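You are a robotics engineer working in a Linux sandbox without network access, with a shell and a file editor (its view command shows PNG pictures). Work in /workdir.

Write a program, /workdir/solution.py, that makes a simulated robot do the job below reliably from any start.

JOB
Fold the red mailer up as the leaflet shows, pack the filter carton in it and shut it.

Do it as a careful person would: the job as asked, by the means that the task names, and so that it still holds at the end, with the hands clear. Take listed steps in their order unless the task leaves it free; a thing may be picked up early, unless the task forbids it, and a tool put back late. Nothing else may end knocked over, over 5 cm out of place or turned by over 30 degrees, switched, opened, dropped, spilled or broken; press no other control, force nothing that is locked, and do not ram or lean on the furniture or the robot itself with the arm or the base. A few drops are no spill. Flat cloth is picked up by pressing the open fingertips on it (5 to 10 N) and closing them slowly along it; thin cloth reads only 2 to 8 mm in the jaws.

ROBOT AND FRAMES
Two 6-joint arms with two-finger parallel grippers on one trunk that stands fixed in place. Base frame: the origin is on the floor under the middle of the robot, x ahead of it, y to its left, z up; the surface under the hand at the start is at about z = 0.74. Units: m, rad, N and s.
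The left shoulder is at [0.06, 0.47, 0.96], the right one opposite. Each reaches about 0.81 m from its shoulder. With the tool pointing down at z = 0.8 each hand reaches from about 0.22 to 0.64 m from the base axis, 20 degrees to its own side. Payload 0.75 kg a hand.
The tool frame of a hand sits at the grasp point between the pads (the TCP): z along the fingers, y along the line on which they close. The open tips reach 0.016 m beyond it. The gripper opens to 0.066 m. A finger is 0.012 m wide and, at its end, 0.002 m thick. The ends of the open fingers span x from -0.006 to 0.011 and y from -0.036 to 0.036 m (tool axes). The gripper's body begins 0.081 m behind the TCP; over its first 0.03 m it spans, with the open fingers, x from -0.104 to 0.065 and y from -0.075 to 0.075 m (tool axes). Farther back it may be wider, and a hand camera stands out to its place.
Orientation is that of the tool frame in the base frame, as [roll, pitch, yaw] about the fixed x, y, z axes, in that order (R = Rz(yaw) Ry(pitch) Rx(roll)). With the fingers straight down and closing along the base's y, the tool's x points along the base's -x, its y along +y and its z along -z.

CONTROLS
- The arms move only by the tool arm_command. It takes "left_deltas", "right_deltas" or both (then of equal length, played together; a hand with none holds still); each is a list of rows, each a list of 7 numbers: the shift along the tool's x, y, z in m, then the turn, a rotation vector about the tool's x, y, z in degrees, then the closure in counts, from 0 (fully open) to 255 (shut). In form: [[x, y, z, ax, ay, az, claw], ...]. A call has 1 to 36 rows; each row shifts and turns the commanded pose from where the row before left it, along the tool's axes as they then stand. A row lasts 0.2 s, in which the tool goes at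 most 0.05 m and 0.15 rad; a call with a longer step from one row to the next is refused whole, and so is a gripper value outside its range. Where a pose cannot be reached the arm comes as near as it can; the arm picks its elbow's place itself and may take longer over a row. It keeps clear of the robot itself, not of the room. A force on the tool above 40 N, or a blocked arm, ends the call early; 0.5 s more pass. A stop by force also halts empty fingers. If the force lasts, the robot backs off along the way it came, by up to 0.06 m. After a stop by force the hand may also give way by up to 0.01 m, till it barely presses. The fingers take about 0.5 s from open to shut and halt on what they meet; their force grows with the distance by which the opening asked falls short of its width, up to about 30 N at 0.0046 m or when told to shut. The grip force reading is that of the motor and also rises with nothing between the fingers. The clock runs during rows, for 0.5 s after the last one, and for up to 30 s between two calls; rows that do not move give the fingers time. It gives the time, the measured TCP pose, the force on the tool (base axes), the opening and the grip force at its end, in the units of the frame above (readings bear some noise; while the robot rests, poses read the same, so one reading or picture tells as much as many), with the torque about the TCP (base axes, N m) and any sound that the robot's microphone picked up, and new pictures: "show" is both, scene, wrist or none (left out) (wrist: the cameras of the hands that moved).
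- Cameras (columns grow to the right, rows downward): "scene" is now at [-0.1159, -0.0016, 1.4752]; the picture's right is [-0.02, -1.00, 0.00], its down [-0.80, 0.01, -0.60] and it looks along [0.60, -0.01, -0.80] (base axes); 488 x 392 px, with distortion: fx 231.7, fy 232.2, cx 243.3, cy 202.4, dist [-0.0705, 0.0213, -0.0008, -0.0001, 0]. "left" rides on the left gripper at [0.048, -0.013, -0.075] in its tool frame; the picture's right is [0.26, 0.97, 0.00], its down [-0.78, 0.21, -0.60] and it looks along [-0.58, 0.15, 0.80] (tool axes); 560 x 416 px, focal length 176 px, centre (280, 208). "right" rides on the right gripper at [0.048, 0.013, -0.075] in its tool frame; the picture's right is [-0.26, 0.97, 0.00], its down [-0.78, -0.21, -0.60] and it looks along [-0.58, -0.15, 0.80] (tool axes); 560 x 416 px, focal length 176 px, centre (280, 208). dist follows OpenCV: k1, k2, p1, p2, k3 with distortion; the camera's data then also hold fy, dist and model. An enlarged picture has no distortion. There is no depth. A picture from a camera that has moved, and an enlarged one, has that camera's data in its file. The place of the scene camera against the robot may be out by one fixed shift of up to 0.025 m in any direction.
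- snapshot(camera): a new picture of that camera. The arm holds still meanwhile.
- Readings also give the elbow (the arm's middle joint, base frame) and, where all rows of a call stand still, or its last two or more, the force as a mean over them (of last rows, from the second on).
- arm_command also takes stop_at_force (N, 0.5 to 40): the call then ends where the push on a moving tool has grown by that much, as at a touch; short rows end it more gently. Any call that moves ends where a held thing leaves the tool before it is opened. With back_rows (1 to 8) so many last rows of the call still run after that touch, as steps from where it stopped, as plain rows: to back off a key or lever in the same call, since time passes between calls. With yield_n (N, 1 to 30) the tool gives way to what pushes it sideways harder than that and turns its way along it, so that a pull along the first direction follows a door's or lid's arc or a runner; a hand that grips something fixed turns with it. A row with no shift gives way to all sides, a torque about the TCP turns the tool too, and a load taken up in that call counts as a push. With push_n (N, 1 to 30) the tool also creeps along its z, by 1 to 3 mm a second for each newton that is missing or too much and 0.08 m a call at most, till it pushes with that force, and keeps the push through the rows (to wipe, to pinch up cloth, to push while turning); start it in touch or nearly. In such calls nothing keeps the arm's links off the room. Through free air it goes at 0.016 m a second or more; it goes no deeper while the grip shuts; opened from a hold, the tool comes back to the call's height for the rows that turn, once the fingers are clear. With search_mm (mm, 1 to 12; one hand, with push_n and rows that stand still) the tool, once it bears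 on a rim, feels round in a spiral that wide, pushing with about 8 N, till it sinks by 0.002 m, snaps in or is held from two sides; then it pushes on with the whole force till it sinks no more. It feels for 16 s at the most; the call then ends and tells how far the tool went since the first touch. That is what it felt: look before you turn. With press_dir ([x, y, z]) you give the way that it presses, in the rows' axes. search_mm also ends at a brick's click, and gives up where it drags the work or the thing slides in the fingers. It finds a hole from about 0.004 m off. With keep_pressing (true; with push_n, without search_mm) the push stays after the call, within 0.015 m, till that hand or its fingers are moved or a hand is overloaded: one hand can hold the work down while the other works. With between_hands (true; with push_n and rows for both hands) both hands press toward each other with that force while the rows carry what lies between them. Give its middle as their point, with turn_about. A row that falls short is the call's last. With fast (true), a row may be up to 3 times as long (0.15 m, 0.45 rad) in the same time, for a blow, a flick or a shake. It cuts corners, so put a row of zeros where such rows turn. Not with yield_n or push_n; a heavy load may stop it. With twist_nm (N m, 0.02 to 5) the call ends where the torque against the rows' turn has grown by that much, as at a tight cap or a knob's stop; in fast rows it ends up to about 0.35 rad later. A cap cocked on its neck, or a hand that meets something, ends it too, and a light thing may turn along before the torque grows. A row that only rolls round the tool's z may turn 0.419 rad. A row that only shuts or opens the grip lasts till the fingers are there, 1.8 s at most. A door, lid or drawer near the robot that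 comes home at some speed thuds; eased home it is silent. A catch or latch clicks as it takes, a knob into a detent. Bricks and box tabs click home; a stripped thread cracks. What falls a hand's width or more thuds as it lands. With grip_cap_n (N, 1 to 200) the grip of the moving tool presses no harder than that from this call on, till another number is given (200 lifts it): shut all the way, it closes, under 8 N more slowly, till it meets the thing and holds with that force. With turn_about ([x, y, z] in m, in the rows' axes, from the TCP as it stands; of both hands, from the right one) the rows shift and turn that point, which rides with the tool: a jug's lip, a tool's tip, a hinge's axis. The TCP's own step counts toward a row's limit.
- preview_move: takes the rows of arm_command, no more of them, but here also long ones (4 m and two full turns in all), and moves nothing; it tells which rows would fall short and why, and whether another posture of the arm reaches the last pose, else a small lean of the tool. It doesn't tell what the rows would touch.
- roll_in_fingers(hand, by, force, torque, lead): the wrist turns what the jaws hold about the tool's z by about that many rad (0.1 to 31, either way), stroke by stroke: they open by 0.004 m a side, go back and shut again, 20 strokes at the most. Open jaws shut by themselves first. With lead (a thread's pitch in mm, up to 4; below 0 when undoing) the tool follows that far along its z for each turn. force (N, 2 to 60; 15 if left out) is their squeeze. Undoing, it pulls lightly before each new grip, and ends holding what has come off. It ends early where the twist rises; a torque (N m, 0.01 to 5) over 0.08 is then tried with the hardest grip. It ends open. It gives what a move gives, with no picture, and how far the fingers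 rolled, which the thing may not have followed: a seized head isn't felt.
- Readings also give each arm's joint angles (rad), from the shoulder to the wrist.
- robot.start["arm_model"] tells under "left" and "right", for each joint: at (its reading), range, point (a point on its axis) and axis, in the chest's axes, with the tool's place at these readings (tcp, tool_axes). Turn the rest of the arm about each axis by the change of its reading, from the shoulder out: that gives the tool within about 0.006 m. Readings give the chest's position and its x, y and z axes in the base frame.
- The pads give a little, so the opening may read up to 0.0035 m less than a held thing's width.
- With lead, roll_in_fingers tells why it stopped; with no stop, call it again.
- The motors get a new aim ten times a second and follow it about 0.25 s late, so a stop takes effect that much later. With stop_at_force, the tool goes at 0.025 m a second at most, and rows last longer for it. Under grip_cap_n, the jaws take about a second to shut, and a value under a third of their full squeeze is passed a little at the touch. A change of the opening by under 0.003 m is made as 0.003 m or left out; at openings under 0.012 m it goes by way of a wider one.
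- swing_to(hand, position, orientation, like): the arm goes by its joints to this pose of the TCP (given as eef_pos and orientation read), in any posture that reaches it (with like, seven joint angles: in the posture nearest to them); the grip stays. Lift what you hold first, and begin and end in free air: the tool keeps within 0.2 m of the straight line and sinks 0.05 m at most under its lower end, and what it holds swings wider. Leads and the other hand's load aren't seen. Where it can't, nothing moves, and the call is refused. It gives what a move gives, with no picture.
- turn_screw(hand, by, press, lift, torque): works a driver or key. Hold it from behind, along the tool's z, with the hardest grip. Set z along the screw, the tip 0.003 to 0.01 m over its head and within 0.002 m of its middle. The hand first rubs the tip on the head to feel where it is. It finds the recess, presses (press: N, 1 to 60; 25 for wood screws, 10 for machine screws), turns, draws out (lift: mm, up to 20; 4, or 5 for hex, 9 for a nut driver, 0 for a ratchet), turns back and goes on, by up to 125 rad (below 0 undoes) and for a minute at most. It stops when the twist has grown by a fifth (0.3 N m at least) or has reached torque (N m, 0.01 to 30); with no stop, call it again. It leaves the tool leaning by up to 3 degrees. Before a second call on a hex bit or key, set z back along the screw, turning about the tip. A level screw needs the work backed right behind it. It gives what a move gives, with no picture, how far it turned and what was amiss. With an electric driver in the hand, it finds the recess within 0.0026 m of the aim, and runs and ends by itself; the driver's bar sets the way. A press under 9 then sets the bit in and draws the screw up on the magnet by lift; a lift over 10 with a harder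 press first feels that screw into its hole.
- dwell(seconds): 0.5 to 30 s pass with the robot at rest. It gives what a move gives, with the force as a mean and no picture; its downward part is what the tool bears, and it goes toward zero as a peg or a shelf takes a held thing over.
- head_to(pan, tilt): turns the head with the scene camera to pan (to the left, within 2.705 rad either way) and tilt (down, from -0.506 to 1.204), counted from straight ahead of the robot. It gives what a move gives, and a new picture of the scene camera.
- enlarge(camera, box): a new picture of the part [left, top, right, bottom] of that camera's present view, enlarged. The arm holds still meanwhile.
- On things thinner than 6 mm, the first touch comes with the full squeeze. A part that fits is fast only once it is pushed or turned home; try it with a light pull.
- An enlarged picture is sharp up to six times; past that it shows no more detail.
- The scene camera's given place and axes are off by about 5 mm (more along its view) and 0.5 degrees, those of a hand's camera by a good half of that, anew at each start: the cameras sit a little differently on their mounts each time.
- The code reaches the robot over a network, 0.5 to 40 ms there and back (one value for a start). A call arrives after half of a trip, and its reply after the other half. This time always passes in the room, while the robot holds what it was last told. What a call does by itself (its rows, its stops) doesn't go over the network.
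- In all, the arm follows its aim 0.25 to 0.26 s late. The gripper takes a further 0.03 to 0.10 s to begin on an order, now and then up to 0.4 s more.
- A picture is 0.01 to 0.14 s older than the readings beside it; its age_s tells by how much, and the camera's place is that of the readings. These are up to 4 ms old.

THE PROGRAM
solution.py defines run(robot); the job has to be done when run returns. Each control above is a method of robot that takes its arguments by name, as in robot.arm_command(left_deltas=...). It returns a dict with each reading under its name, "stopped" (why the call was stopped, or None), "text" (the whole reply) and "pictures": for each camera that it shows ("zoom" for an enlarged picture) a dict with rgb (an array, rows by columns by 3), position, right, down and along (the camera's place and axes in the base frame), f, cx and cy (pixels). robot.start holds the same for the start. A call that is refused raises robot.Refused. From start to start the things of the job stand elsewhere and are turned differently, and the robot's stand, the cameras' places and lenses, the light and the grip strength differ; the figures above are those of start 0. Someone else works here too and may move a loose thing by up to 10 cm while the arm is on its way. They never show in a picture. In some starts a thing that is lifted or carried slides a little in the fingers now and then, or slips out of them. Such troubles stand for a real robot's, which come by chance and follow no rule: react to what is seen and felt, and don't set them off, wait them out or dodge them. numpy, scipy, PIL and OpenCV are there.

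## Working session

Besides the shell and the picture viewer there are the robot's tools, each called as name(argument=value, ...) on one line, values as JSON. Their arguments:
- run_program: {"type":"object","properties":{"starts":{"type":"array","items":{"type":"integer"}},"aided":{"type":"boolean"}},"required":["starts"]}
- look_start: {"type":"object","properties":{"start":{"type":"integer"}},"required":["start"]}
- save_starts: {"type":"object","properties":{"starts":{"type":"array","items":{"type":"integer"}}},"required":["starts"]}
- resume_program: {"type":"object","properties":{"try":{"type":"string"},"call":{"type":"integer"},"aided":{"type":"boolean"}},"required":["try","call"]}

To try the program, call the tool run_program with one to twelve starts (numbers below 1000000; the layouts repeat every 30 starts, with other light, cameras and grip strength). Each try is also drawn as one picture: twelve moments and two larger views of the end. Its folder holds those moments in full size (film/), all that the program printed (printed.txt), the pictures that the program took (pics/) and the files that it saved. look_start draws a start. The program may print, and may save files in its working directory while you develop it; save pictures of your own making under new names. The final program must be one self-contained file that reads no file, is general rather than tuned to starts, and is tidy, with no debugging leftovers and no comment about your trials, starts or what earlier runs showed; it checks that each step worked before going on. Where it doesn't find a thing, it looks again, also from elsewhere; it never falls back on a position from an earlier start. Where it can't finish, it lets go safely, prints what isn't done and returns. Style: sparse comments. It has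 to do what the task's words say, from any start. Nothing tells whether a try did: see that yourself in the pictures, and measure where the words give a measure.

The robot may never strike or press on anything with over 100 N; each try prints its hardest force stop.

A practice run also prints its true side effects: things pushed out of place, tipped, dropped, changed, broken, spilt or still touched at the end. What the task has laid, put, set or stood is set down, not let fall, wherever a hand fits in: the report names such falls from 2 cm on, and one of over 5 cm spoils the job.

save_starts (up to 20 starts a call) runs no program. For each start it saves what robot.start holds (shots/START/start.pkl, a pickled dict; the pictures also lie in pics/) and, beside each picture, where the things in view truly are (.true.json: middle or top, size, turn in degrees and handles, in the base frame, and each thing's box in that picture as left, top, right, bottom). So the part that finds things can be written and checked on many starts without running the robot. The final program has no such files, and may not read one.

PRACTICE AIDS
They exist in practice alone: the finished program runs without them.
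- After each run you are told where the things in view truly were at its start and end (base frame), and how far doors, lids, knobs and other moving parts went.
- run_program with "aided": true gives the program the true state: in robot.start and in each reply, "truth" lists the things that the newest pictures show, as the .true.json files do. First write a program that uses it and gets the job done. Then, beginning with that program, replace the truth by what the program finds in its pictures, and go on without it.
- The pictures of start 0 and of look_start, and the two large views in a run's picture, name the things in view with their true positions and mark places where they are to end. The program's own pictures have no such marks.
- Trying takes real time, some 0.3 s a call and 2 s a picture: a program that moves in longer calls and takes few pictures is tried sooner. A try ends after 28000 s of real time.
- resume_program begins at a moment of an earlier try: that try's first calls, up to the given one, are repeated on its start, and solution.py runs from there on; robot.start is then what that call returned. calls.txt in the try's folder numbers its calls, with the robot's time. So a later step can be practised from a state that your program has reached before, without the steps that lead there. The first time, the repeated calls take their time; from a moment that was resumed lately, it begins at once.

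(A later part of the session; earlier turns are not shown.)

```bash
cd /workdir && cat src/d_vision.py src/e_bench.py src/g_hands.py
```

```text
# ---------------------------------------------------------------- pictures

class View:
    """A picture without distortion, and the camera that took it."""

    def __init__(self, picture, pose=None):
        self.rgb = cv2.GaussianBlur(picture["rgb"].astype(np.float32), (0, 0), 0.7)
        self.red = self.rgb[..., 0] - 1.25 * self.rgb[..., 1]
        self.f, self.centre = picture["f"], vec(picture["cx"], picture["cy"]) - 0.5
        R = Rotation.from_matrix(np.column_stack([picture[k] for k in ("right", "down", "along")])).as_matrix()
        self.told = Pose(1000 * vec(*picture["position"]), R)
        self.pose = pose or self.told

    def pixels(self, local):
        return self.centre + self.f * local[..., :2] / np.maximum(local[..., 2:], 1.0)

    def project(self, points):
        return self.pixels(self.pose.inv()(points))

    @staticmethod
    def sample(image, uv):
        return ndimage.map_coordinates(image, [uv[..., 1], uv[..., 0]], order=1, cval=np.nan)

    def from_above(self, xs, ys, z):
        grid = np.stack([*np.meshgrid(xs, ys), np.full((len(ys), len(xs)), z)], -1)
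        uv = self.project(grid).astype(np.float32)
        return cv2.remap(self.rgb, uv[..., 0], uv[..., 1], cv2.INTER_LINEAR)

    def steps(self, image, uv, normals, reach):
        """How much an image falls at each half pixel along the normals, and how bright it is to either side."""
        line = uv[:, None] + np.arange(-reach - 3, reach + 3.1, 0.5)[:, None] * normals[:, None]
        values, light = self.sample(image, line), np.nan_to_num(self.sample(self.rgb[..., 0], line))
        return np.nan_to_num(values[:, 5:-7] - values[:, 7:-5]), light[:, :-12], light[:, 12:]

    def card_edges(self, uv, normals, reach):
        fall, inside, outside = self.steps(self.red, uv, normals, reach)
        return fall * (outside > 0.7 * inside)  # a black finger in front of the card makes no edge

    def finger_edges(self, uv, normals, reach):
        return self.steps(-self.rgb[..., 0], uv, normals, reach)[0]


def outward_normals(uv):
    along = uv[:, 1] - uv[:, 0]
    normals = np.c_[along[:, 1], -along[:, 0]]
    normals /= np.maximum(np.linalg.norm(normals, axis=1, keepdims=True), 1e-9)
    return normals * np.where(((uv[:, 2] - uv[:, 0]) * normals).sum(1) < 0, -1, 1)[:, None]


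def strongest(profiles, reach):
    """The offset in pixels and the height of each profile's peak."""
    i, k = np.arange(len(profiles)), np.clip(profiles.argmax(1), 1, profiles.shape[1] - 2)
    a, b, c = profiles[i, k - 1], profiles[i, k], profiles[i, k + 1]
    return 0.5 * (k + np.clip(0.5 * (a - c) / np.minimum(a - 2 * b + c, -1e-6), -1, 1)) - reach, b


Fit = namedtuple("Fit", "x hits information")


def fit_edges(view, edges, model, spread, reaches, start=None):
    """Finds the x for which model(x), rim points in the camera's frame, lies on the picture's edges."""
    spread = np.asarray(spread, float)
    x = np.zeros(len(spread)) if start is None else np.array(start, float)
    for reach in reaches:
        local = model(x)
        uv = view.pixels(local)
        normals = outward_normals(uv)
        offset, height = strongest(edges(uv[:, 0], normals, reach), reach)
        seen = (height > max(4.0, 0.25 * np.percentile(height, 90))) & (local[:, 0, 2] > 20)
        J = np.stack([((view.pixels(model(x + d)[:, 0]) - uv[:, 0]) * normals).sum(1) / d.sum()
                      for d in np.diag(spread * 1e-3)], 1)
        step, scale = np.zeros(len(x)), max(reach / 6, 0.5)
        for _ in range(8):
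            weight = seen / (1 + ((offset - J @ step) / scale) ** 2) / scale**2
            information = J.T @ (J * weight[:, None])
            step = np.linalg.solve(information + np.diag(spread**-2), J.T @ (weight * offset) - x / spread**2)
        x = x + step
    return Fit(x, seen & (np.abs(offset - J @ step) < 1.0), information)


def wood_or_red(rgb):
    """1 for red card, -1 for the bench and other bright things, 0 for what is dark or unseen."""
    r, g = rgb[..., 0], rgb[..., 1]
    red = (r > 1.75 * g) & (r > 30)
    bright = ~red & (r > 0.7 * np.median(r[red])) if red.any() else ~red
    return red.astype(np.float32) - bright


def shadow(angles, pose, eye, origin, cell, size):
    """The mailer's outline as it is seen from the eye against the bench."""
    mask = np.zeros((size, size), np.uint8)
    for name, frame in placed(angles).items():
        corners = (pose @ frame)(np.c_[PANELS[name].corners, np.zeros(len(PANELS[name].corners))])
        flat = eye + (corners - eye) * ((TABLE - eye[2]) / (corners[:, 2:] - eye[2]))
        cv2.fillPoly(mask, [np.round(((flat[:, :2] - origin) / cell + size // 2) * 8).astype(np.int32)], 1, shift=3)
    return mask


def search_mailer(view, angles, around, yaws, reach):
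    """The pose on the bench at which the mailer's outline covers the red best, and how well."""
    cell, size = 3.0, 201
    half = size // 2 + int(reach / cell)
    ticks = np.arange(-half, half + 1) * cell
    ground = wood_or_red(view.from_above(around[0] + ticks, around[1] + ticks, TABLE))
    best = (-np.inf, None)
    for yaw in yaws:
        mask = shadow(angles, on_table(*around[:2], yaw), view.pose.p, around[:2], cell, size)
        border = cv2.dilate(mask, np.ones((9, 9), np.uint8)) - mask
        scores = cv2.matchTemplate(ground, mask.astype(np.float32) - border, cv2.TM_CCORR)
        _, score, _, at = cv2.minMaxLoc(scores)
        shift = (vec(*at) - int(reach / cell)) * cell
        best = max(best, (score / mask.sum(), on_table(*(around[:2] + shift), yaw)), key=lambda b: b[0])
    return best


def camera_from_blank(view, mailer, spread, reaches):
    """The camera's pose from the outline of the flat blank."""
    local = (view.pose.inv() @ mailer)(FLAT_RIM)
    fit = fit_edges(view, view.card_edges, lambda x: small_pose(x).inv()(local), spread, reaches)
    return view.pose @ small_pose(fit.x), fit


def blank_from_camera(view, mailer, reaches):
    def model(x):
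        return (view.pose.inv() @ mailer @ Pose((x[0], x[1], 0), about(EZ, x[2])))(FLAT_RIM)

    fit = fit_edges(view, view.card_edges, model, (20, 20, 10), reaches)
    return mailer @ Pose((*fit.x[:2], 0), about(EZ, fit.x[2])), fit


def fit_arm(arm, shots, mailer, mount):
    """Fits the arm's stand, its joint offsets and its camera's mount to pictures of the flat blank."""
    spread = np.r_[[15] * 3, np.radians([0.7] * 3), np.radians([1, 1, 1, 3, 3, 3]), [5] * 3, np.radians([1] * 3)]
    floor = np.diag(np.r_[[0.3] * 3, np.radians([0.06] * 3)] ** 2)

    def adopt(x):
        arm.stand = Pose(mailer.p) @ small_pose(x[:6]) @ Pose(-mailer.p)
        arm.offsets, arm.lens = x[6:12], mount @ small_pose(x[12:])

    def misses(x):
        adopt(x)
        return np.concatenate([w @ ((arm.flange(q) @ arm.lens).inv() @ seen).twist() for q, seen, w in found]
                              + [x / spread])

    x, found = np.zeros(18), []
    wide, narrow = (30, 30, 20, 20, 12, 8, 5, 3, 3), (12, 8, 5, 3, 3)
    for reaches in (wide, wide, narrow):
        adopt(x)
        found = []
        for q, view in shots:
            view.pose = arm.flange(q) @ arm.lens
            seen, fit = camera_from_blank(view, mailer, np.r_[[15] * 3, np.radians([5] * 3)], reaches)
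            if fit.hits.sum() > 100:
                cover = 4 * np.linalg.inv(fit.information + 1e-6 * np.eye(6)) + floor
                found.append((q, seen, np.linalg.cholesky(np.linalg.inv(cover)).T))
        if len(found) < 3:
            return False
        x = least_squares(misses, x, x_scale=spread, loss="soft_l1", max_nfev=25).x
    left_over = np.linalg.norm(misses(x)[:-18].reshape(-1, 6), axis=1)
    arm.quality = np.round(left_over, 1)
    return np.sum(left_over < 7) >= 6


def fit_fingers(arm, views, mount):
    """Finds the fingertips against the hand's camera."""
    view = views[0]
    view.rgb = np.median([v.rgb for v in views], axis=0)
    local, points = mount.inv(), finger_rim()
    fit = fit_edges(view, view.finger_edges, lambda x: local(points + x), [4] * 3, (12, 12, 8, 5, 3, 3))
    arm.hand = arm.lens @ local @ Pose(fit.x) @ TIP
    return fit.hits.mean() > 0.7


# ---------------------------------------------------------------- finding things

class Bench(Rig):
    """The robot with what it knows of its own errors and of the things in front of it."""

    def __init__(self, robot):
        super().__init__(robot)
        self.eye, self.mailer, self.angles = None, None, {}
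        self.scene = None

    def clearance(self, arm):
        """A function that tells how far the arm at some joints is from the mailer, the other arm and the bench."""
        other = self.other(arm)
        things = list(other.hull(other.goal, other.gap))
        if self.mailer is not None:
            things += [(self.mailer @ frame)(FACES[name]) for name, frame in placed(self.angles).items()]
        tree = cKDTree(np.concatenate(things))

        def measure(q):
            points = np.concatenate(arm.hull(q, arm.gap))
            beside = (points[:, 0] < 235) | (np.abs(points[:, 1]) > 200)
            height = points[:, 2] - TABLE - np.where(beside, 35, 0) - np.where(points[:, 0] > 590, 200, 0)
            return min(tree.query(points, distance_upper_bound=40)[0].min(), height.min(), 1000 * arm.margin(q) - 30)

        return measure

    def travel(self, arm, goal, **options):
        """Takes an arm to the given joints, lifting it and turning it aside as far as that is needed."""
        measure = self.clearance(arm)
        enough = min(25.0, measure(arm.goal), measure(goal)) - 3
        best = (-np.inf, None)
        for aside, lift in sorted(np.ndindex(5, 4), key=sum):
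            detour = 0.14 * vec(-aside, -lift, 0, 0, 0, 0)
            route = [arm.goal + detour, goal + detour, goal] if detour.any() else [goal]
            best = max(best, (min(map(measure, between([arm.goal, *route], 0.06))), route), key=lambda b: b[0])
            if best[0] >= enough:
                break
        return self.swing(arm, best[1], **options)

    def park(self, *arms, gap=None):
        for arm in arms:
            arm.gap = arm.gap if gap is None else gap
            self.travel(arm, arm.joints_for(Pose((300, -arm.sign * 300, TABLE + 200), DOWN)))

    def zoom(self, centre, radius):
        """An enlarged picture of the scene camera round a point."""
        local = (self.eye or self.scene.told).inv()(centre)
        u, v = self.scene.pixels(local)
        rows, columns = self.scene.red.shape
        half = np.clip(self.scene.f * radius / local[2], rows / 12, rows / 2) * vec(columns / rows, 1)
        middle = np.clip((u, v), half, vec(columns, rows) - half)
        box = [int(round(e)) for e in (*(middle - half), *(middle + half))]
        return View(self.robot.enlarge(camera="scene", box=box)["pictures"]["zoom"], self.eye)

    def find_blank(self):
        """Finds the flat blank and sets the scene camera right by it."""
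        for pan, tilt in ((0.0, 0.98), (0.3, 0.9), (-0.3, 0.9)):
            self.scene = View(self.take(self.robot.head_to(pan=pan, tilt=tilt))["pictures"]["scene"])
            self.eye = None
            middle = vec(400, 0, TABLE)
            score, pose = search_mailer(self.zoom(middle, 380), {}, middle, np.arange(-180, 180, 4), 280)
            if score < 0.6:
                continue
            view = self.zoom(pose((0, 50, 0)), 220)
            pose, _ = blank_from_camera(view, pose, (16, 12, 8, 6))
            eye, fit = camera_from_blank(view, pose, np.r_[[25] * 3, np.radians([1.5] * 3)], (10, 8, 5, 3, 3, 3))
            if fit.hits.mean() > 0.55:
                self.eye, self.mailer = eye, pose
                return
        raise Failure("the flat mailer was not found")

    def blank_has_moved(self):
        view = self.zoom(self.mailer((0, 50, 0)), 220)
        pose, fit = blank_from_camera(view, self.mailer, (5, 3, 3))
        return fit.hits.mean() < 0.4 or np.abs(pose(FLAT_RIM[:, 0]) - self.mailer(FLAT_RIM[:, 0])).max() > 1.0

    def calibrate(self, arm):
        """Looks at the blank from several postures to learn where the fingertips truly are."""
        target = self.mailer((0, 30, 0))
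        home = np.degrees(np.arctan2(*(arm.shoulder - target)[1::-1]))
        shots = []
        for side, lean, distance, roll in ((0, 20, 150, 1.6), (45, 35, 130, 1.0), (55, 15, 110, 0.3),
                                           (10, 5, 120, -0.6), (-10, 30, 140, -1.5), (-55, 20, 110, -0.9),
                                           (-50, 40, 150, 0.0), (-20, 45, 160, 0.9), (0, 25, 100, 0.1)):
            for ease in (0, 8, 16):
                heading = home - arm.sign * side
                back = vec(sin(lean + ease) * cos(heading), sin(lean + ease) * sin(heading), cos(lean + ease))
                q = arm.joints_for(Pose(target + distance * back, axes(-back, EY)))
                q[5] = roll
                if arm.margin(q) > 0.12:
                    reply = self.travel(arm, q, show="wrist")
                    view = View(reply["pictures"][arm.name])
                    mount = arm.tcp.inv() @ view.told
                    shots.append((arm.q, view))
                    break
        self.park(arm)
        return fit_arm(arm, shots, self.mailer, mount) and fit_fingers(arm, [view for _, view in shots], mount)

    def get_bearings(self):
        self.park(*self.arms, gap=OPEN)
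        self.find_blank()
        for arm in self.arms:
            for _ in range(3):
                good = self.calibrate(arm)
                if self.blank_has_moved():
                    self.refind_blank()
                elif good:
                    break
            else:
                raise Failure(f"the {arm.name} hand could not be measured against the mailer")

    def refind_blank(self):
        middle = self.mailer.p
        score, pose = search_mailer(self.zoom(middle, 380), {}, middle, np.arange(-180, 180, 4), 200)
        self.mailer, fit = blank_from_camera(self.zoom(pose((0, 50, 0)), 220), pose, (16, 12, 8, 5, 3, 3))
        if fit.hits.mean() < 0.4:
            raise Failure("the flat mailer was lost from sight")


# ---------------------------------------------------------------- hands at the mailer

TURNING_PLACE = vec(380, 25, TABLE)
BLANK_MIDDLE = vec(0, 40, CARD)
DRAG_FORCE = 4.0


def heading(azimuth):
    return vec(cos(azimuth), sin(azimuth), 0)


def leaning(azimuth, lean, camera):
    """The axes of a hand that leans toward one azimuth, with its large camera toward another."""
    back = heading(azimuth) * sin(lean) + EZ * cos(lean)
    tip = about(heading(azimuth + 90), lean)
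    return axes(-back, tip @ heading(camera + 90))


def mirrored(pose, side):
    flip = np.diag([side, 1.0, 1.0])
    return Pose(flip @ pose.p, flip @ pose.R @ np.diag([1.0, side, 1.0]))


class Hands(Bench):
    """Moves that are given in the mailer's frame."""

    def at(self, point, R, side=1):
        """A pose at the mailer, given for its right side."""
        return self.mailer @ mirrored(Pose(point, R), side)

    def direction(self, v, side=1):
        return self.mailer.R @ (v * vec(side, 1, 1))

    def arm_at(self, side):
        return self.right if side > 0 else self.left

    def planned(self, arm):
        return arm.flange(arm.goal) @ arm.hand

    def reach(self, poses, gap, back=40.0, up=50.0):
        """Brings hands through free air to their poses."""
        for arm, pose in poses.items():
            arm.gap = gap
            self.travel(arm, arm.joints_for(pose.moved(EZ * up - pose.R[:, 2] * back)))
        self.move({arm: [Way(pose)] for arm, pose in poses.items()}, 90, free=True)

    def press(self, poses, gap, force, **approach):
        """Sets fingertips down and presses."""
        self.reach({arm: pose.moved(EZ * 8) for arm, pose in poses.items()}, gap, **approach)
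        self.move({arm: [Way(pose, None, -EZ * force * part) for part in (0, 0.5, 1)] for arm, pose in poses.items()}, 40)

    def leave(self, *arms, back=40.0, up=50.0, gap=None):
        paths = {}
        for arm in arms:
            here = self.planned(arm)
            paths[arm] = [Way(here, gap), Way(here.moved(EZ * 6 - here.R[:, 2] * 6)),
                          Way(here.moved(EZ * up - here.R[:, 2] * back))]
        self.move(paths, 120, free=True)

    def drag(self, goal):
        """One stroke with fingertips on the flat blank. It is turned only where it has room all round."""
        pivot = self.mailer(BLANK_MIDDLE)
        angle = wrap(goal.yaw - self.mailer.yaw)
        shift = ((TURNING_PLACE if abs(angle) > 20 else goal(BLANK_MIDDLE)) - pivot) * (1, 1, 0)
        if abs(angle) > 3 and np.linalg.norm(shift) < 35:
            angle /= np.ceil(abs(angle) / 62)
            angle += np.clip(angle, -14, 14)
            spots = {arm: pivot - arm.sign * 84 * heading(90 - angle / 2) for arm in self.arms}
        else:
            angle, shift = 0.0, shift + 5 * unit(shift)
            spots = {self.right if pivot[1] + shift[1] / 2 < 0 else self.left: pivot}
        poses = {arm: Pose(spot, leaning(-90 * arm.sign, 20, 0)) for arm, spot in spots.items()}
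        self.press(poses, 0, DRAG_FORCE, back=0, up=60)
        paths = {arm: [] for arm in poses}
        for arm, pose in poses.items():
            for part in np.linspace(0, 1, 7)[1:]:
                now, then = (pivot + p * shift + about(EZ, p * angle) @ (pose.p - pivot) for p in (part, part - 0.01))
                paths[arm].append(Way(Pose(now, pose.R), None, DRAG_FORCE * (0.55 * unit(now - then) - EZ)))
        self.move(paths, 80)
        self.leave(*poses, back=0, up=60)

    def grasp_front(self, side, x, radius, force):
        """The hand of one side takes the upright front wall. Returns its pose in the mailer's frame."""
        arm = self.arm_at(side)
        R = about(EX, (90 - self.angles["front"]) / 2) @ leaning(0, 15, 0)
        grip = mirrored(Pose(placed(self.angles)["front"]((x, -HALF_Y - radius, 0)), R), side)
        self.reach({arm: self.mailer @ grip}, 40, back=50, up=0)
        self.move({arm: [Way(self.mailer @ grip, 0)] * 5}, grip_cap_n=force)
        self.note("gripped", arm)
        return grip

    def release(self, arm, gap=30, back=60):
        """Stops pressing, opens the fingers and draws them back."""
        here = Pose(arm.pose.p, self.planned(arm).R)
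        self.move({arm: [Way(here), Way(here, gap), Way(here), Way(here), Way(here.moved(-here.R[:, 2] * back))]},
                  free=True, grip_cap_n=200)

    def steer(self, goal):
        """Slides the mailer to a pose, holding it by its upright front wall."""
        arm, wall = self.right, self.angles["front"]
        grip = Pose(placed(self.angles)["front"]((40, -HALF_Y - 34, 0)), leaning(-90, (90 - wall) / 2, 0))
        self.reach({arm: self.mailer @ grip}, 40, back=50, up=0)
        self.move({arm: [Way(self.mailer @ grip, 0)]}, grip_cap_n=15)
        self.note("gripped", arm)
        self.move({arm: [Way(self.mailer.toward(goal, part) @ grip) for part in np.linspace(0, 1, 7)[1:]]}, 90, free=True)
        self.note("steered", arm)
        last = goal @ grip
        self.move({arm: [Way(last, 30), Way(last), Way(last), Way(last.moved(-last.R[:, 2] * 60))]},
                  free=True, grip_cap_n=200)
```

```bash
cd /workdir && cat src/h_walls.py src/i_lid.py dev/devlib.py dev/xlib.py dev/dry.py dev/off.py dev/search.py
```

```text
# ---------------------------------------------------------------- folding

def sprung(peak):
    """The angle by which a crease springs back."""
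    return min(peak, 4.6 + 0.46 * peak, 68.0)


class Folder(Hands):
    def pry(self, arm, crease, azimuth, length, grip, camera, side=1, top=39):
        """Bends a flat flap up a little: one finger stands behind its crease, the other clamps its edge."""
        out, crease = heading(azimuth), vec(*crease, 0)

        def pose(point, tilt, across):
            return self.at(point - across * (out * cos(tilt) + EZ * sin(tilt)), leaning(azimuth, -tilt, camera), side)

        def outer(distance, z, tilt):
            return pose(crease + out * distance + EZ * z, tilt, gap / 2)

        gap, down = min(65.0, length + 9), -EZ * (grip + 2)
        self.reach({arm: outer(length + 6, 10, -8)}, gap)
        self.move({arm: [Way(outer(length + 6, 1, -8)), Way(outer(length + 6, 1, -8), None, -2 * EZ),
                         Way(outer(length - 1, 1, -8), None, self.direction(-2 * out - 2 * EZ, side)),
                         Way(outer(length - 1, 1, -2.4), None, down)]}, 25)
        self.move({arm: [Way(outer(length - 1, 1, -2.4), 0, down)]}, 20, grip_cap_n=grip)
        self.note("clamped", arm)
        pivot = crease - out * 3 + EZ * (CARD + 1)
        path = [Way(pose(pivot, angle - 3, -length / 2 - 2), 0, down) for angle in np.linspace(3, top, 14)]
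        self.move({arm: path}, 40)
        self.note("pried", arm)
        held = arm.width > length - 7
        last = path[-1].pose
        loose = last.moved(EZ * 3)
        self.move({arm: [Way(last, 0), Way(loose, gap), Way(loose), Way(loose),
                         Way(loose.moved(-last.R[:, 2] * 25 + self.direction(out * 3, side)))]}, 60)
        self.move({arm: [Way(Pose(last.p + EZ * 70, path[0].pose.R))]}, 120, free=True, grip_cap_n=200)
        return held

    def arc(self, side, x, angle, R, radius=46.0, force=0.06):
        """Closed fingers behind the front (-1) or the back wall (1) as it stands at an angle."""
        out = EY * side
        along, normal = out * cos(angle) + EZ * sin(angle), out * sin(angle) - EZ * cos(angle)
        slope = np.degrees(np.arctan2(-R[2, 2], -side * R[1, 2])) + 22
        face = along if angle > slope else out * cos(slope) + EZ * sin(slope)
        corner = vec(x, side * HALF_Y, CARD / 2) + along * WALL - face * (WALL - radius) + normal * CARD / 2
        tip = corner + 2 * R[:, 1] * np.sign(R[:, 1] @ normal) + abs(R[:, 0] @ normal) * 4 * normal
        return Way(self.at(tip, R), 0, self.mailer.R @ normal * -force * sprung(angle) * 46 / radius)

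    def set_crease(self, arm, arc, start, peak, wait=13):
        """Folds a flap past its place, waits for the crease to take, and lets it spring back."""
        self.move({arm: [arc(angle) for angle in np.linspace(start, peak - 12, 16)]}, 60)
        self.move({arm: [arc(angle) for angle in np.linspace(peak - 9, peak, 4)]}, 30)
        self.note("peak", arm)
        self.take(self.robot.dwell(seconds=wait))
        self.note("dwelt", arm)
        self.move({arm: [Way(arc(angle).pose) for angle in np.linspace(peak, 70, 8)]}, 90)
        self.note("released", arm)

    def fold_front(self, peak):
        self.press({self.left: self.at((-35, 25, CARD + 2), leaning(90, 30, 90))}, 60, 14)
        R = leaning(-85, 35, 0)
        self.reach({self.right: self.at((-35, -116, 4), R)}, 0)
        self.move({self.right: [Way(self.at((-35, -102, 3), R))]}, 40)
        self.set_crease(self.right, lambda angle: self.arc(-1, -35, angle, R), 15, peak)
        self.leave(self.left, self.right)

    def fold_back(self, peak):
        self.press({self.right: self.at((131, -15, CARD + 1), leaning(-12, 36, -90))}, 0, 16)

        def way(x, y, z, lean):
            return Way(self.at((x, y, z), leaning(90, lean, 0)))

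        self.reach({self.left: way(-20, 262, 5, 45).pose}, 0)
        self.move({self.left: [way(-20, 246, 3, 45)]}, 40)
        self.move({self.left: [way(-20, 240, 28, 55), way(-20, 222, 40, 63), way(-15, 190, 48, 66), way(-10, 160, 58, 72),
                               way(0, 130, 68, 78), way(10, 100, 68, 78), way(20, 80, 62, 72)]}, 60)

        def arc(angle):
            return self.arc(1, 30, angle, leaning(90, np.interp(angle, (70, 150), (68, 48)), 0), 64)

        self.set_crease(self.left, arc, 80, peak)
        self.leave(self.left, self.right, back=70, up=20)

    def hold_floor(self, side):
        """The hand of one side presses the floor down."""
        self.press({self.arm_at(side): self.at((25, -16, CARD + 1), leaning(0, 18, -90), side)}, 0, 12, back=70, up=10)

    def fold_ear(self, side, end, peak, radius=31.0, height=28.0):
        """Sweeps the front (-1) or the back ear (1) of one side in."""
        arm = self.arm_at(side)
        wall = self.angles["front" if end < 0 else "back"]
        hinge = vec(85, end * (HALF_Y + height * cos(wall)), height)

        def arc(angle):
            azimuth = np.interp(angle, (0, 140), (10, -22) if end > 0 else (-5, 0))
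            R = leaning(azimuth, np.interp(angle, (0, 140), (45, 52 if end > 0 else 47)), azimuth - 90)
            along, normal = vec(cos(angle), -end * sin(angle), 0), vec(sin(angle), end * cos(angle), 0)
            tip = hinge + along * radius + normal * (CARD / 2 + 5 * abs(R[:, 0] @ normal) + 2 * abs(R[:, 1] @ normal))
            return Way(self.at(tip, R, side), 0, self.direction(-0.025 * sprung(max(angle, 0)) * normal, side))

        self.reach({arm: arc(-25).pose}, 0, back=40, up=0)
        self.note("at ear", arm)
        self.set_crease(arm, arc, -10, peak)
        self.leave(arm, back=50, up=0)

    def straighten(self, side, end):
        """Pushes the front (-1) or the back wall (1) upright, till its ears stand on the floor."""
        arm, R = self.arm_at(side), leaning(0, 46, -90)
        stroke = ((100, 112, 100), (100, 48, 100)) if end > 0 else ((70, -84, 38), (70, -58, 38))
        away, home = (self.at(point, R, side) for point in stroke)
        self.reach({arm: away}, 0, back=50, up=0)
        self.move({arm: [Way(home, None, self.direction(-end * EY))]}, 40)
        self.note("upright", arm)
        self.move({arm: [Way(away)]}, 90)
        self.leave(arm, back=50, up=0)

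    def roll_side(self, side, y=-17.0):
        """Raises an outer wall, rolls the inner wall over it and presses its tab home."""
        arm, holder = self.arm_at(side), self.arm_at(-side)

        def way(outer, top, inner, lean, gap, radius=37.0, force=0.0):
            frame = placed({("outer", 1): outer, ("top", 1): top, ("inner", 1): inner})["inner", 1]
            R = leaning(0, lean, np.interp(outer, (0, 70), (-175, -90)))
            tip = frame((148.2 + radius, y, -CARD / 2 - 1))
            if outer + top + inner < 95:
                tip = frame((199.3, y, 0)) - 11 * EZ
            return Way(self.at(tip + gap / 2 * R[:, 1], R, side), gap, self.direction(force * frame.R[:, 2], side))

        # The other hand tips the mailer, so that a finger fits under the flat wall.
        grip = self.grasp_front(-side, 50, 30, 25)
        tipped = mirrored(Pose((-88, 0, 3), about(EY, -4)) @ Pose((88, 0, 0)), side)
        self.move({holder: [Way(self.mailer @ Pose(tipped.p, about(EY, -4 * side)) @ grip)]}, 40)
        self.note("lifted", holder)
        R = leaning(0, 40, -175)
        self.reach({arm: self.at((216, y, 7), R, side)}, 0)
        self.move({arm: [Way(self.at((196, y, 7), R, side))]}, 40)
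        self.move({arm: [way(12, 3, 2, 40, 0), way(16, 6, 4, 38, 0)],
                   holder: [Way(self.mailer @ grip), Way(self.mailer @ grip, None, -5 * EZ)]}, 30)
        self.note("down", arm)
        self.move({arm: [way(*stage) for stage in (
            (26, 10, 8, 34, 0), (40, 11, 10, 30, 0), (55, 11, 10, 24, 0), (70, 11, 10, 20, 0, 40),
            (88, 12, 10, 18, 0, 39, 1), (90, 25, 12, 18, 30, 38, 2), (90, 40, 12, 18, 50, 37, 3),
            (90, 60, 12, 18, 58, 37, 3), (90, 80, 12, 18, 58, 37, 3), (90, 100, 12, 18, 52, 37, 3),
            (90, 115, 15, 16, 44, 37, 3))]}, 40)
        self.note("over", arm)
        self.release(holder)
        self.park(holder)
        self.move({arm: [way(90, 115, 30, 10, 36, 37, 2)]}, 30)
        self.take(self.robot.dwell(seconds=6))
        self.note("dwelt", arm)
        self.move({arm: [way(90, 100, 55, 2, 28, 37, 2), way(90, 95, 66, -4, 23, 36, 1)]}, 30)
        self.note("rolled", arm)
        return self.seat_tab(side, y)

    def seat_tab(self, side, y):
        """Squeezes a double wall shut and strokes it down in a light grip till its tab clicks into the floor."""
        arm = self.arm_at(side)

        def way(x, z, lean, gap, force=0.0):
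            return Way(self.at((x, y, z), leaning(0, lean, -90), side), gap, -force * EZ)

        self.sounds = []
        for stage in ((82, 24, -1, 15), (84, 24, 3, 9), (84.5, 24, 0, 0)):
            self.move({arm: [way(*stage)] * 2}, 30)
            self.note("squeezed", arm)
        if arm.width > 11.5:
            return False
        self.move({arm: [way(84.5, 24, 0, 13, 3)] * 2}, 30)
        self.note("eased", arm)
        self.move({arm: [way(84.5, 24, 0, 0, 6)] * 6}, 30, grip_cap_n=12)
        self.note("pinched", arm)
        for z, force in ((23, 12), (21, 16), (18, 19), (15, 21), (12, 22), (10, 25)):
            clicked = "click" in self.sounds
            self.move({arm: [way(84.5, z, 0, 0, force)]}, 20)
            self.note("down %d" % force, arm)
            if clicked:
                break
        if "click" in self.sounds:
            self.release(arm, 26)
        return "click" in self.sounds


# ---------------------------------------------------------------- packing and shutting

class Packer(Folder):
    def pack(self, carton, depth=13.0, tilt=14.0):
        """Puts the carton in, leaning the hand away from the upright lid."""
        arm = self.right
        edge = self.mailer @ Pose((0, -19, CARD), about(EX, tilt))
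        target = edge @ Pose((0, CARTON[0] / 2, 0), about(EZ, 90))
        options = []
        for half, camera in np.ndindex(2, 2):
            grip = Pose((0, 0, CARTON[2] - depth), leaning(0, 0, 90 + 180 * camera))
            take = carton @ Pose(R=about(EZ, 180 * half)) @ grip
            q = [arm.joints_for(pose) for pose in (take, target @ grip)]
            options.append((min(0.6, *map(arm.margin, q)) - 0.1 * abs(q[0][5] - q[1][5]), take, target @ grip))
        _, take, put = max(options, key=lambda option: option[0])
        self.reach({arm: take}, OPEN, back=45, up=0)
        self.move({arm: [Way(take, 0)] * 6}, grip_cap_n=20)
        self.note("took", arm)
        over = put.moved(-put.R[:, 2] * 68)
        beside = over.moved(self.direction(EX * 170))
        self.move({arm: [Way(take.moved(EZ * 25))]}, 60, free=True)
        self.swing(arm, [arm.joints_for(Pose((*take.p[:2], beside.p[2]), beside.R)), arm.joints_for(beside)])
        self.move({arm: [Way(over)]}, 120, free=True)
        self.note("over", arm)
        self.move({arm: [Way(put.moved(-put.R[:, 2] * 10))]}, 60, free=True)
        self.move({arm: [Way(put, None, -2 * EZ)]}, 25)
        self.note("down", arm)
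        self.move({arm: [Way(put, 57), Way(put), Way(put), Way(put), Way(over)]}, 60, grip_cap_n=200)
        self.move({arm: [Way(over.moved(self.direction(vec(60, -20, 30))))]}, free=True)

    def hold_carton(self, side):
        """The hand of one side presses the carton, and so the mailer, down."""
        pose = self.at((10, -3, CARD + CARTON[2]), leaning(-85, 28, -90), side)
        self.press({self.arm_at(side): pose}, 0, 12, back=60, up=10)

    def fold_tuck(self, peak, side=1):
        """Takes the tuck flap by its side and rolls it over toward the front."""
        arm = self.arm_at(side)
        grip = mirrored(Pose((54, 204.3 + 22, 0), axes(vec(-cos(15), -sin(15), 0), -EZ)), side)

        def way(angle, gap=0):
            return Way(self.mailer @ placed({**self.angles, "tuck": angle})["tuck"] @ grip, gap)

        start = self.angles["tuck"]
        self.reach({arm: way(start).pose}, 40, back=50, up=0)
        self.move({arm: [way(start)] * 5}, grip_cap_n=200)
        self.note("tuck held", arm)
        for angles in np.array_split(np.linspace(start, peak, 12), 3):
            self.move({arm: [way(angle) for angle in angles]}, 90)
            self.note("tuck", arm)
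        self.move({arm: [way(angle) for angle in np.linspace(peak, peak - 52, 5)]}, 90)
        self.note("tuck back", arm)
        self.release(arm, 30, 50)

    def fold_wing(self, side, peak, radius=33.0, height=108.0):
        """Sweeps a wing of the upright lid in."""
        arm = self.arm_at(side)

        def arc(angle):
            lid = np.interp(angle, (0, 30, 70, 140), (0, 10, 5, -8))
            hinge = vec(77, HALF_Y + 1 - (height - WALL) * sin(lid), height)
            azimuth = np.interp(angle, (0, 140), (10, -22))
            R = leaning(azimuth, np.interp(angle, (0, 140), (55, 58)), azimuth - 90)
            along, normal = vec(cos(angle), -sin(angle), 0), vec(sin(angle), cos(angle), 0)
            tip = hinge + along * radius + normal * (CARD / 2 + 5 * abs(R[:, 0] @ normal) + 2 * abs(R[:, 1] @ normal))
            return Way(self.at(tip, R, side), 0, self.direction(-0.04 * sprung(max(angle, 0)) * normal, side))

        self.reach({arm: arc(-25).pose}, 0, back=40, up=0)
        self.set_crease(arm, arc, -10, peak)
        self.leave(arm, back=50, up=0)

    def leave_carton(self, side):
        arm = self.arm_at(side)
        here = self.planned(arm)
        self.move({arm: [Way(here.moved(self.direction(vec(*shift), side)))
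                         for shift in ((0, 0, 0), (0, -3, 6), (3, -32, 55), (40, -50, 80))]}, free=True)

    def shut_lid(self):
        """Clamps the corner of lid and tuck flap between the fingertips, leads the flap in and presses the lid home."""
        arm = self.right

        def way(lid, tuck, ahead, aside, gap, force, off=0.0):
            R = about(EX, ahead) @ leaning(0, aside, 180)
            across = vec(0, cos(ahead), sin(ahead))
            frames = placed({**self.angles, "lid": lid, "tuck": tuck or 0})
            if tuck:
                middle = frames["tuck"]((0, 204.3 + 32.5, -CARD / 2)) + across * gap / 2
            else:
                middle = frames["lid"]((0, 204.3 - 31, -CARD / 2)) - across * gap / 2
            middle += vec(0, -sin(ahead), cos(ahead)) * (off + 5 * sin(aside))
            return Way(self.at(middle, R), gap, -force * EZ)

        tuck = self.angles["tuck"]
        self.reach({arm: way(0, tuck, 0, 28, 44, 0, 10).pose}, 44, back=20, up=0)
        for stage in ((2, tuck + 6, 0, 26, 44, 1), (8, 80, 0, 22, 44, 3), (16, 100, 0, 18, 44, 4), (16, 100, 0, 18, 34, 4),
                      (24, 112, 0, 15, 34, 4), (35, 116, 5, 12, 34, 4), (50, 116, 18, 8, 34, 3), (62, 116, 28, 5, 34, 3),
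                      (71, 114, 34, 5, 34, 3), (72, None, 15, 5, 38, 3), (74, None, 5, 5, 60, 3), (82, None, 2, 5, 60, 3),
                      (92, None, 0, 5, 60, 5)):
            self.move({arm: [way(*stage)]}, 40)
            self.note("lid %s" % (stage,), arm)
        self.take(self.robot.dwell(seconds=15))
        self.note("dwelt", arm)
        self.move({arm: [way(92, None, 0, 5, 60, 0), way(90, None, 0, 5, 60, 0, 25)]}, 30)
        self.note("off", arm)
        self.leave(arm)


# ---- dev only
import pickle, base64, zlib, time, traceback
np.set_printoptions(precision=1, suppress=True, linewidth=200)
_LOG = open('log.txt', 'w')
def log(*a): print(*a, file=_LOG, flush=True)
class Spy:
    def __init__(s, robot, n=0):
        s.robot, s.start, s.n, s.Refused, s.truth, s.hist = robot, robot.start, n, robot.Refused, {}, []
        s.fresh = set(); s.note(robot.start)
    def note(s, r):
        if 'truth' in r:
            s.fresh = {t['name'] for t in r['truth']}
            s.truth.update({t['name']: t for t in r['truth']})
    def __getattr__(s, name):
        def call(**kw):
            r = getattr(s.robot, name)(**kw); s.n += 1; s.note(r)
            for k in r:
                if not k.startswith(('left_', 'right_', 'left joints', 'right joints', 'taken', 'chest', 'head', 'time_s', 'text', 'pictures', 'truth', 'stopped')) and 'times' not in k: log('   KEY', s.n, k, str(r[k])[:200])
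            for line in r.get('text', '').splitlines():
                if any(w in line.lower() for w in ('click', 'sound', 'thud', 'heard')): log('   SOUND', s.n, line[:200])
            if r.get('stopped'): log('   STOPPED', s.n, r['stopped'])
            return r
        return call
def true_name(k):
    if isinstance(k, str): return 'red mailer ' + {'front': 'front wall', 'back': 'back wall', 'lid': 'lid', 'tuck': 'tuck flap'}[k]
    return 'red mailer ' + ('left ' if k[1] < 0 else 'right ') + {'outer': 'outer wall', 'top': 'wall top', 'inner': 'inner wall', 'wing': 'lid wing'}.get(k[0], k[0])
def short(k): return k if isinstance(k, str) else ('L' if k[1] < 0 else 'R') + k[0].replace('front ', 'f').replace('back ', 'b')
def true_angles(b):
    return {k: b.robot.truth[true_name(k)]['now'] for k in PANELS if k != 'floor' and true_name(k) in b.robot.truth}
def true_pose(b):
    m = b.robot.truth['red mailer']; return on_table(1000 * m['centre'][0], 1000 * m['centre'][1], m['yaw'])
def tr(b, tag=''):
    m = b.robot.truth.get('red mailer')
    if m: log(f'[{b.robot.n}] {tag} | box', np.array(m['centre']) * 1000, m['yaw'], m['tilt'], '' if 'red mailer' in b.robot.fresh else '(old)',
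        ' '.join(f"{short(k)}={v:.0f}{'' if true_name(k) in b.robot.fresh else '?'}" for k, v in true_angles(b).items() if abs(v) > 1))
def where(b, arm, tag=''):
    g = arm.flange(arm.goal) @ arm.hand; B = b.mailer.inv()
    log(f'[{b.robot.n}] {tag} {arm.name} at', B(arm.pose.p), 'err', B.R @ (arm.pose.p - g.p), 'F', b.reply[arm.name + '_force'], 'w %.1f' % arm.width)
def checkpoint(b, name):
    r, rep = b.robot, b.reply; b.robot = None; b.reply = {k: v for k, v in rep.items() if k not in ('pictures', 'truth')}
    keep = {k: getattr(b.scene, k) for k in ('rgb', 'red')}; b.scene.rgb = None; b.scene.red = np.zeros(keep['red'].shape, bool)
    def plain(o):
        if isinstance(o, Arm): return ('@armref', o.name)
        if isinstance(o, Pose): return ('@pose', o.p, o.R)
        if isinstance(o, View): return ('@view', plain(o.__dict__))
        if isinstance(o, dict): return {k: plain(v) for k, v in o.items()}
        if isinstance(o, (list, tuple)) and type(o) in (list, tuple): return type(o)(plain(v) for v in o)
        return o
    st = (plain(b.__dict__), {a.name: plain(a.__dict__) for a in b.arms}, r.n, r.truth)
    open(f'ck_{name}.pkl', 'wb').write(zlib.compress(pickle.dumps(st)))
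    b.robot, b.reply = r, rep; b.scene.__dict__.update(keep); log(f'== checkpoint {name} at call {r.n}, t={rep.get("time_s")}')
def restore(cls, robot):
    d, arms, n, truth = pickle.loads(zlib.decompress(base64.b64decode(STATE)))
    spy = Spy(robot, n); spy.truth = {**truth, **spy.truth}
    b = cls.__new__(cls); A = {k: Arm.__new__(Arm) for k in arms}
    def live(o):
        if isinstance(o, tuple) and o and isinstance(o[0], str) and o[0][:1] == '@':
            if o[0] == '@armref': return A[o[1]]
            if o[0] == '@pose': return Pose(o[1], o[2])
            v = View.__new__(View); v.__dict__.update(live(o[1])); return v
        if isinstance(o, dict): return {k: live(v) for k, v in o.items()}
        if type(o) in (list, tuple): return type(o)(live(v) for v in o)
        return o
    for k in arms: A[k].__dict__.update(live(arms[k]))
    b.__dict__.update(live(d)); b.robot = spy
    return b
def run(robot):
    t0 = time.time(); cls = globals().get('Job', Packer)
    b = restore(cls, robot) if STATE else cls(Spy(robot))
    try: experiment(b)
    except Exception: log(traceback.format_exc()[-1200:]); print('EXC')
    log('done: calls', b.robot.n, 'real %.0f' % (time.time() - t0))
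def look(b, tag, P=(0, 30, 30), r=230):
    v = b.zoom(b.mailer(P), r); tr(b, tag); return v
def ang(b, k): return b.robot.truth[true_name(k)]['now']
def sync(b):
    """take the mailer's pose from the truth (shifted into my frame)"""
    t = true_pose(b)
    if not hasattr(b, 'shift'): b.shift = b.mailer @ t.inv()
    b.mailer = b.shift @ t; b.angles = true_angles(b)
DRY = False
def note(b, tag, arm=None):
    if DRY: return
    m = b.robot.truth['red mailer']; txt = ''
    if arm:
        g = b.planned(arm); B = b.mailer.inv()
        txt = f"{arm.name[0]} {B(arm.pose.p)} err{B.R @ (arm.pose.p - g.p)} F{B.R @ vec(*b.reply[arm.name + '_force'])} w{arm.width:.1f}"
    t = b.mailer.inv() @ b.shift @ true_pose(b); now = true_angles(b); old = getattr(b, 'noted', {}); b.noted = {**now, **{k: v for k, v in old.items() if abs(now[k] - v) < 1}}
    log(f"[{b.robot.n}] {tag} {txt} | d{t.p[:2]} {t.yaw:.0f} z{m['centre'][2]*1000-740:.0f} t{m['tilt']}", ' '.join(f"{short(k)}={v:.0f}" for k, v in now.items() if abs(v - old.get(k, 0)) >= 1))
Rig.note = note
def bring(b, goal):
    go = b.steer if b.angles.get('front', 0) > 50 else b.drag
    if DRY: go(goal); b.mailer = goal; b.park(*b.arms); return
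    for k in range(6):
        if abs(wrap(goal.yaw - b.mailer.yaw)) < 5 and np.linalg.norm(goal.p - b.mailer.p) < 12: break
        go(goal); look(b, 'stroke'); sync(b)
    b.park(*b.arms)
def true_carton(b):
    c = b.robot.truth['filter carton']; return b.shift @ on_table(1000 * c['centre'][0], 1000 * c['centre'][1], c['yaw'])
import sys
exec(open('/workdir/dev/off.py').read())
from scipy.spatial import cKDTree
exec(open('/workdir/'+sys.argv[1]).read())
def cloud(arm): return arm.hull(arm.goal,arm.gap)
def card_dist(b,pts,angles):
    best=(1e9,None); L=b.mailer.inv()(pts)
    for name,fr in placed(angles).items():
        l=fr.inv()(L); poly=np.array(PANELS[name].corners,np.float32)
        lo,hi=poly.min(0),poly.max(0)
        near=np.linalg.norm(np.c_[np.maximum(0,np.maximum(lo-l[:,:2],l[:,:2]-hi)),l[:,2]],axis=1)
        for i in np.argsort(near)[:25]:
            d=np.hypot(max(0,-cv2.pointPolygonTest(poly,(float(l[i,0]),float(l[i,1])),True)),l[i,2])-CARD/2
            if d<best[0]: best=(d,name)
    return best
b=load(sys.argv[2]); cls=type(b)
log=lambda *a: print(*a); tr=where=lambda *a,**k: None; look=lambda *a,**k: None; sync=lambda *a: None; checkpoint=lambda *a: None; ang=lambda *a: 0
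import inspect
def play(self,steps,free,lead=False,**o):
    n=len(next(iter(steps.values()))); hh=1e9; txt=''; st={a:dict(m=9,dq=0,z=1e9,x=1e9,c=(1e9,None),f=(1e9,None)) for a in steps}
    for k in range(n):
        for a,p in steps.items():
            s=st[a]; s['m']=min(s['m'],a.margin(p[k][0]),abs(p[k][0][4])-0.15); s['dq']=max(s['dq'],np.abs(p[k][0]-a.goal).max())
            a.goal=a.q=p[k][0]; a.gap=p[k][1]; a.push=p[k][2]; a.width=max(a.gap,52)
        if k%2==0 or k==n-1:
            C={a:cloud(a) for a in self.arms}
            hh=min(hh,cKDTree(np.concatenate(C[self.left])).query(np.concatenate(C[self.right]))[0].min())
            for a in steps:
                s=st[a]; body=C[a][1]; s['z']=min(s['z'],body[:,2].min()-TABLE); low=np.concatenate(C[a]); low=low[low[:,2]<TABLE+60]
                if len(low): s['x']=min(s['x'],low[:,0].min())
                s['c']=min(s['c'],card_dist(self,body,self.angles),key=lambda v:v[0]); s['f']=min(s['f'],card_dist(self,C[a][0],self.angles),key=lambda v:v[0])
    who='/'.join(f.function for f in inspect.stack()[2:4][::-1])
    for a,s in st.items():
        txt+=f" | {a.name[0]} m={s['m']:.2f}{'!!' if s['m']<.12 else ''} dq={s['dq']:.2f}{'!!' if s['dq']>.35 else ''} z={s['z']:.0f} x={min(s['x'],999):.0f} body={s['c'][0]:.0f}{short(s['c'][1])} fing={s['f'][0]:.0f}{short(s['f'][1])} q={np.round(a.goal[3:],1)}"
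    if len(sys.argv)<4 or '!!' in txt or hh<15: print(f"{who[-22:]:22} n={n} hh={hh:.0f}{txt}")
    self.reply={'left_gripper_force':0,'right_gripper_force':0}
cls.play=play; b.robot.__dict__['Refused']=Exception; b.robot.__dict__['dwell']=lambda **k: None; cls.take=lambda s,r: r; DRY=True
experiment(b)
import sys,glob,pickle,zlib,base64,os
src=''.join(open(f).read() for f in sorted(glob.glob('/workdir/src/*.py')))
os.chdir('/tmp')
exec(src); exec(open('/workdir/dev/devlib.py').read()); exec(open('/workdir/dev/xlib.py').read())
class Dummy:
    start={}; Refused=Exception
def load(path):
    global STATE
    STATE=base64.b64encode(open('/workdir/'+path,'rb').read()).decode()
    return restore(globals().get('Job',Packer),Dummy())
# offline: rate(b, arm, poses, angles_list, gap, skip) -> clearances of a path
import sys
exec(open('/workdir/dev/off.py').read())
FINE={n:face(n,3.0) for n in PANELS}
_T={}
def tree(b,angles,skip=()):
    key=(tuple(sorted(map(str,angles.items()))),str(skip),tuple(b.mailer.p),b.mailer.yaw)
    if key not in _T: _T[key]=cKDTree(np.concatenate([(b.mailer@f)(FINE[n]) for n,f in placed(angles).items() if n not in skip]))
    return _T[key]
def rate(b,arm,poses,angles,gap=0,skip=(),others=None):
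    q=READY; r=dict(body=99,fing=99,z=999,x=999,m=9,q5=9,hh=99); gaps=np.broadcast_to(gap,len(poses))
    ot=cKDTree(others) if others is not None else None
    for P,A,g in zip(poses,angles if isinstance(angles,list) else [angles]*len(poses),gaps):
        q=arm.joints_for(P,q); f,h=arm.hull(q,g)
        r['body']=min(r['body'],tree(b,A).query(h,distance_upper_bound=60)[0].min()-1.4)
        r['fing']=min(r['fing'],tree(b,A,skip).query(f,distance_upper_bound=60)[0].min()-1.4)
        r['z']=min(r['z'],h[:,2].min()-TABLE); a=np.r_[f,h]; low=a[a[:,2]<TABLE+60]
        if len(low): r['x']=min(r['x'],low[:,0].min())
        r['m']=min(r['m'],arm.margin(q)); r['q5']=min(r['q5'],q[4])
        if ot: r['hh']=min(r['hh'],ot.query(a,distance_upper_bound=99)[0].min())
    r['q']=np.round(q[3:],1); return r
def show(r): return ' '.join(f"{k}={v:.2f}" if k in('m','q5') else f"{k}={v}" if k=='q' else f"{k}={v:.0f}" for k,v in r.items())
def score(r,zmin=25): return min(r['body']/15,r['fing']/6,(r['z']-zmin+15)/15,r['m']/.2,(r['q5']-.15)/.3,(r['x']-220)/20,r['hh']/20)
```

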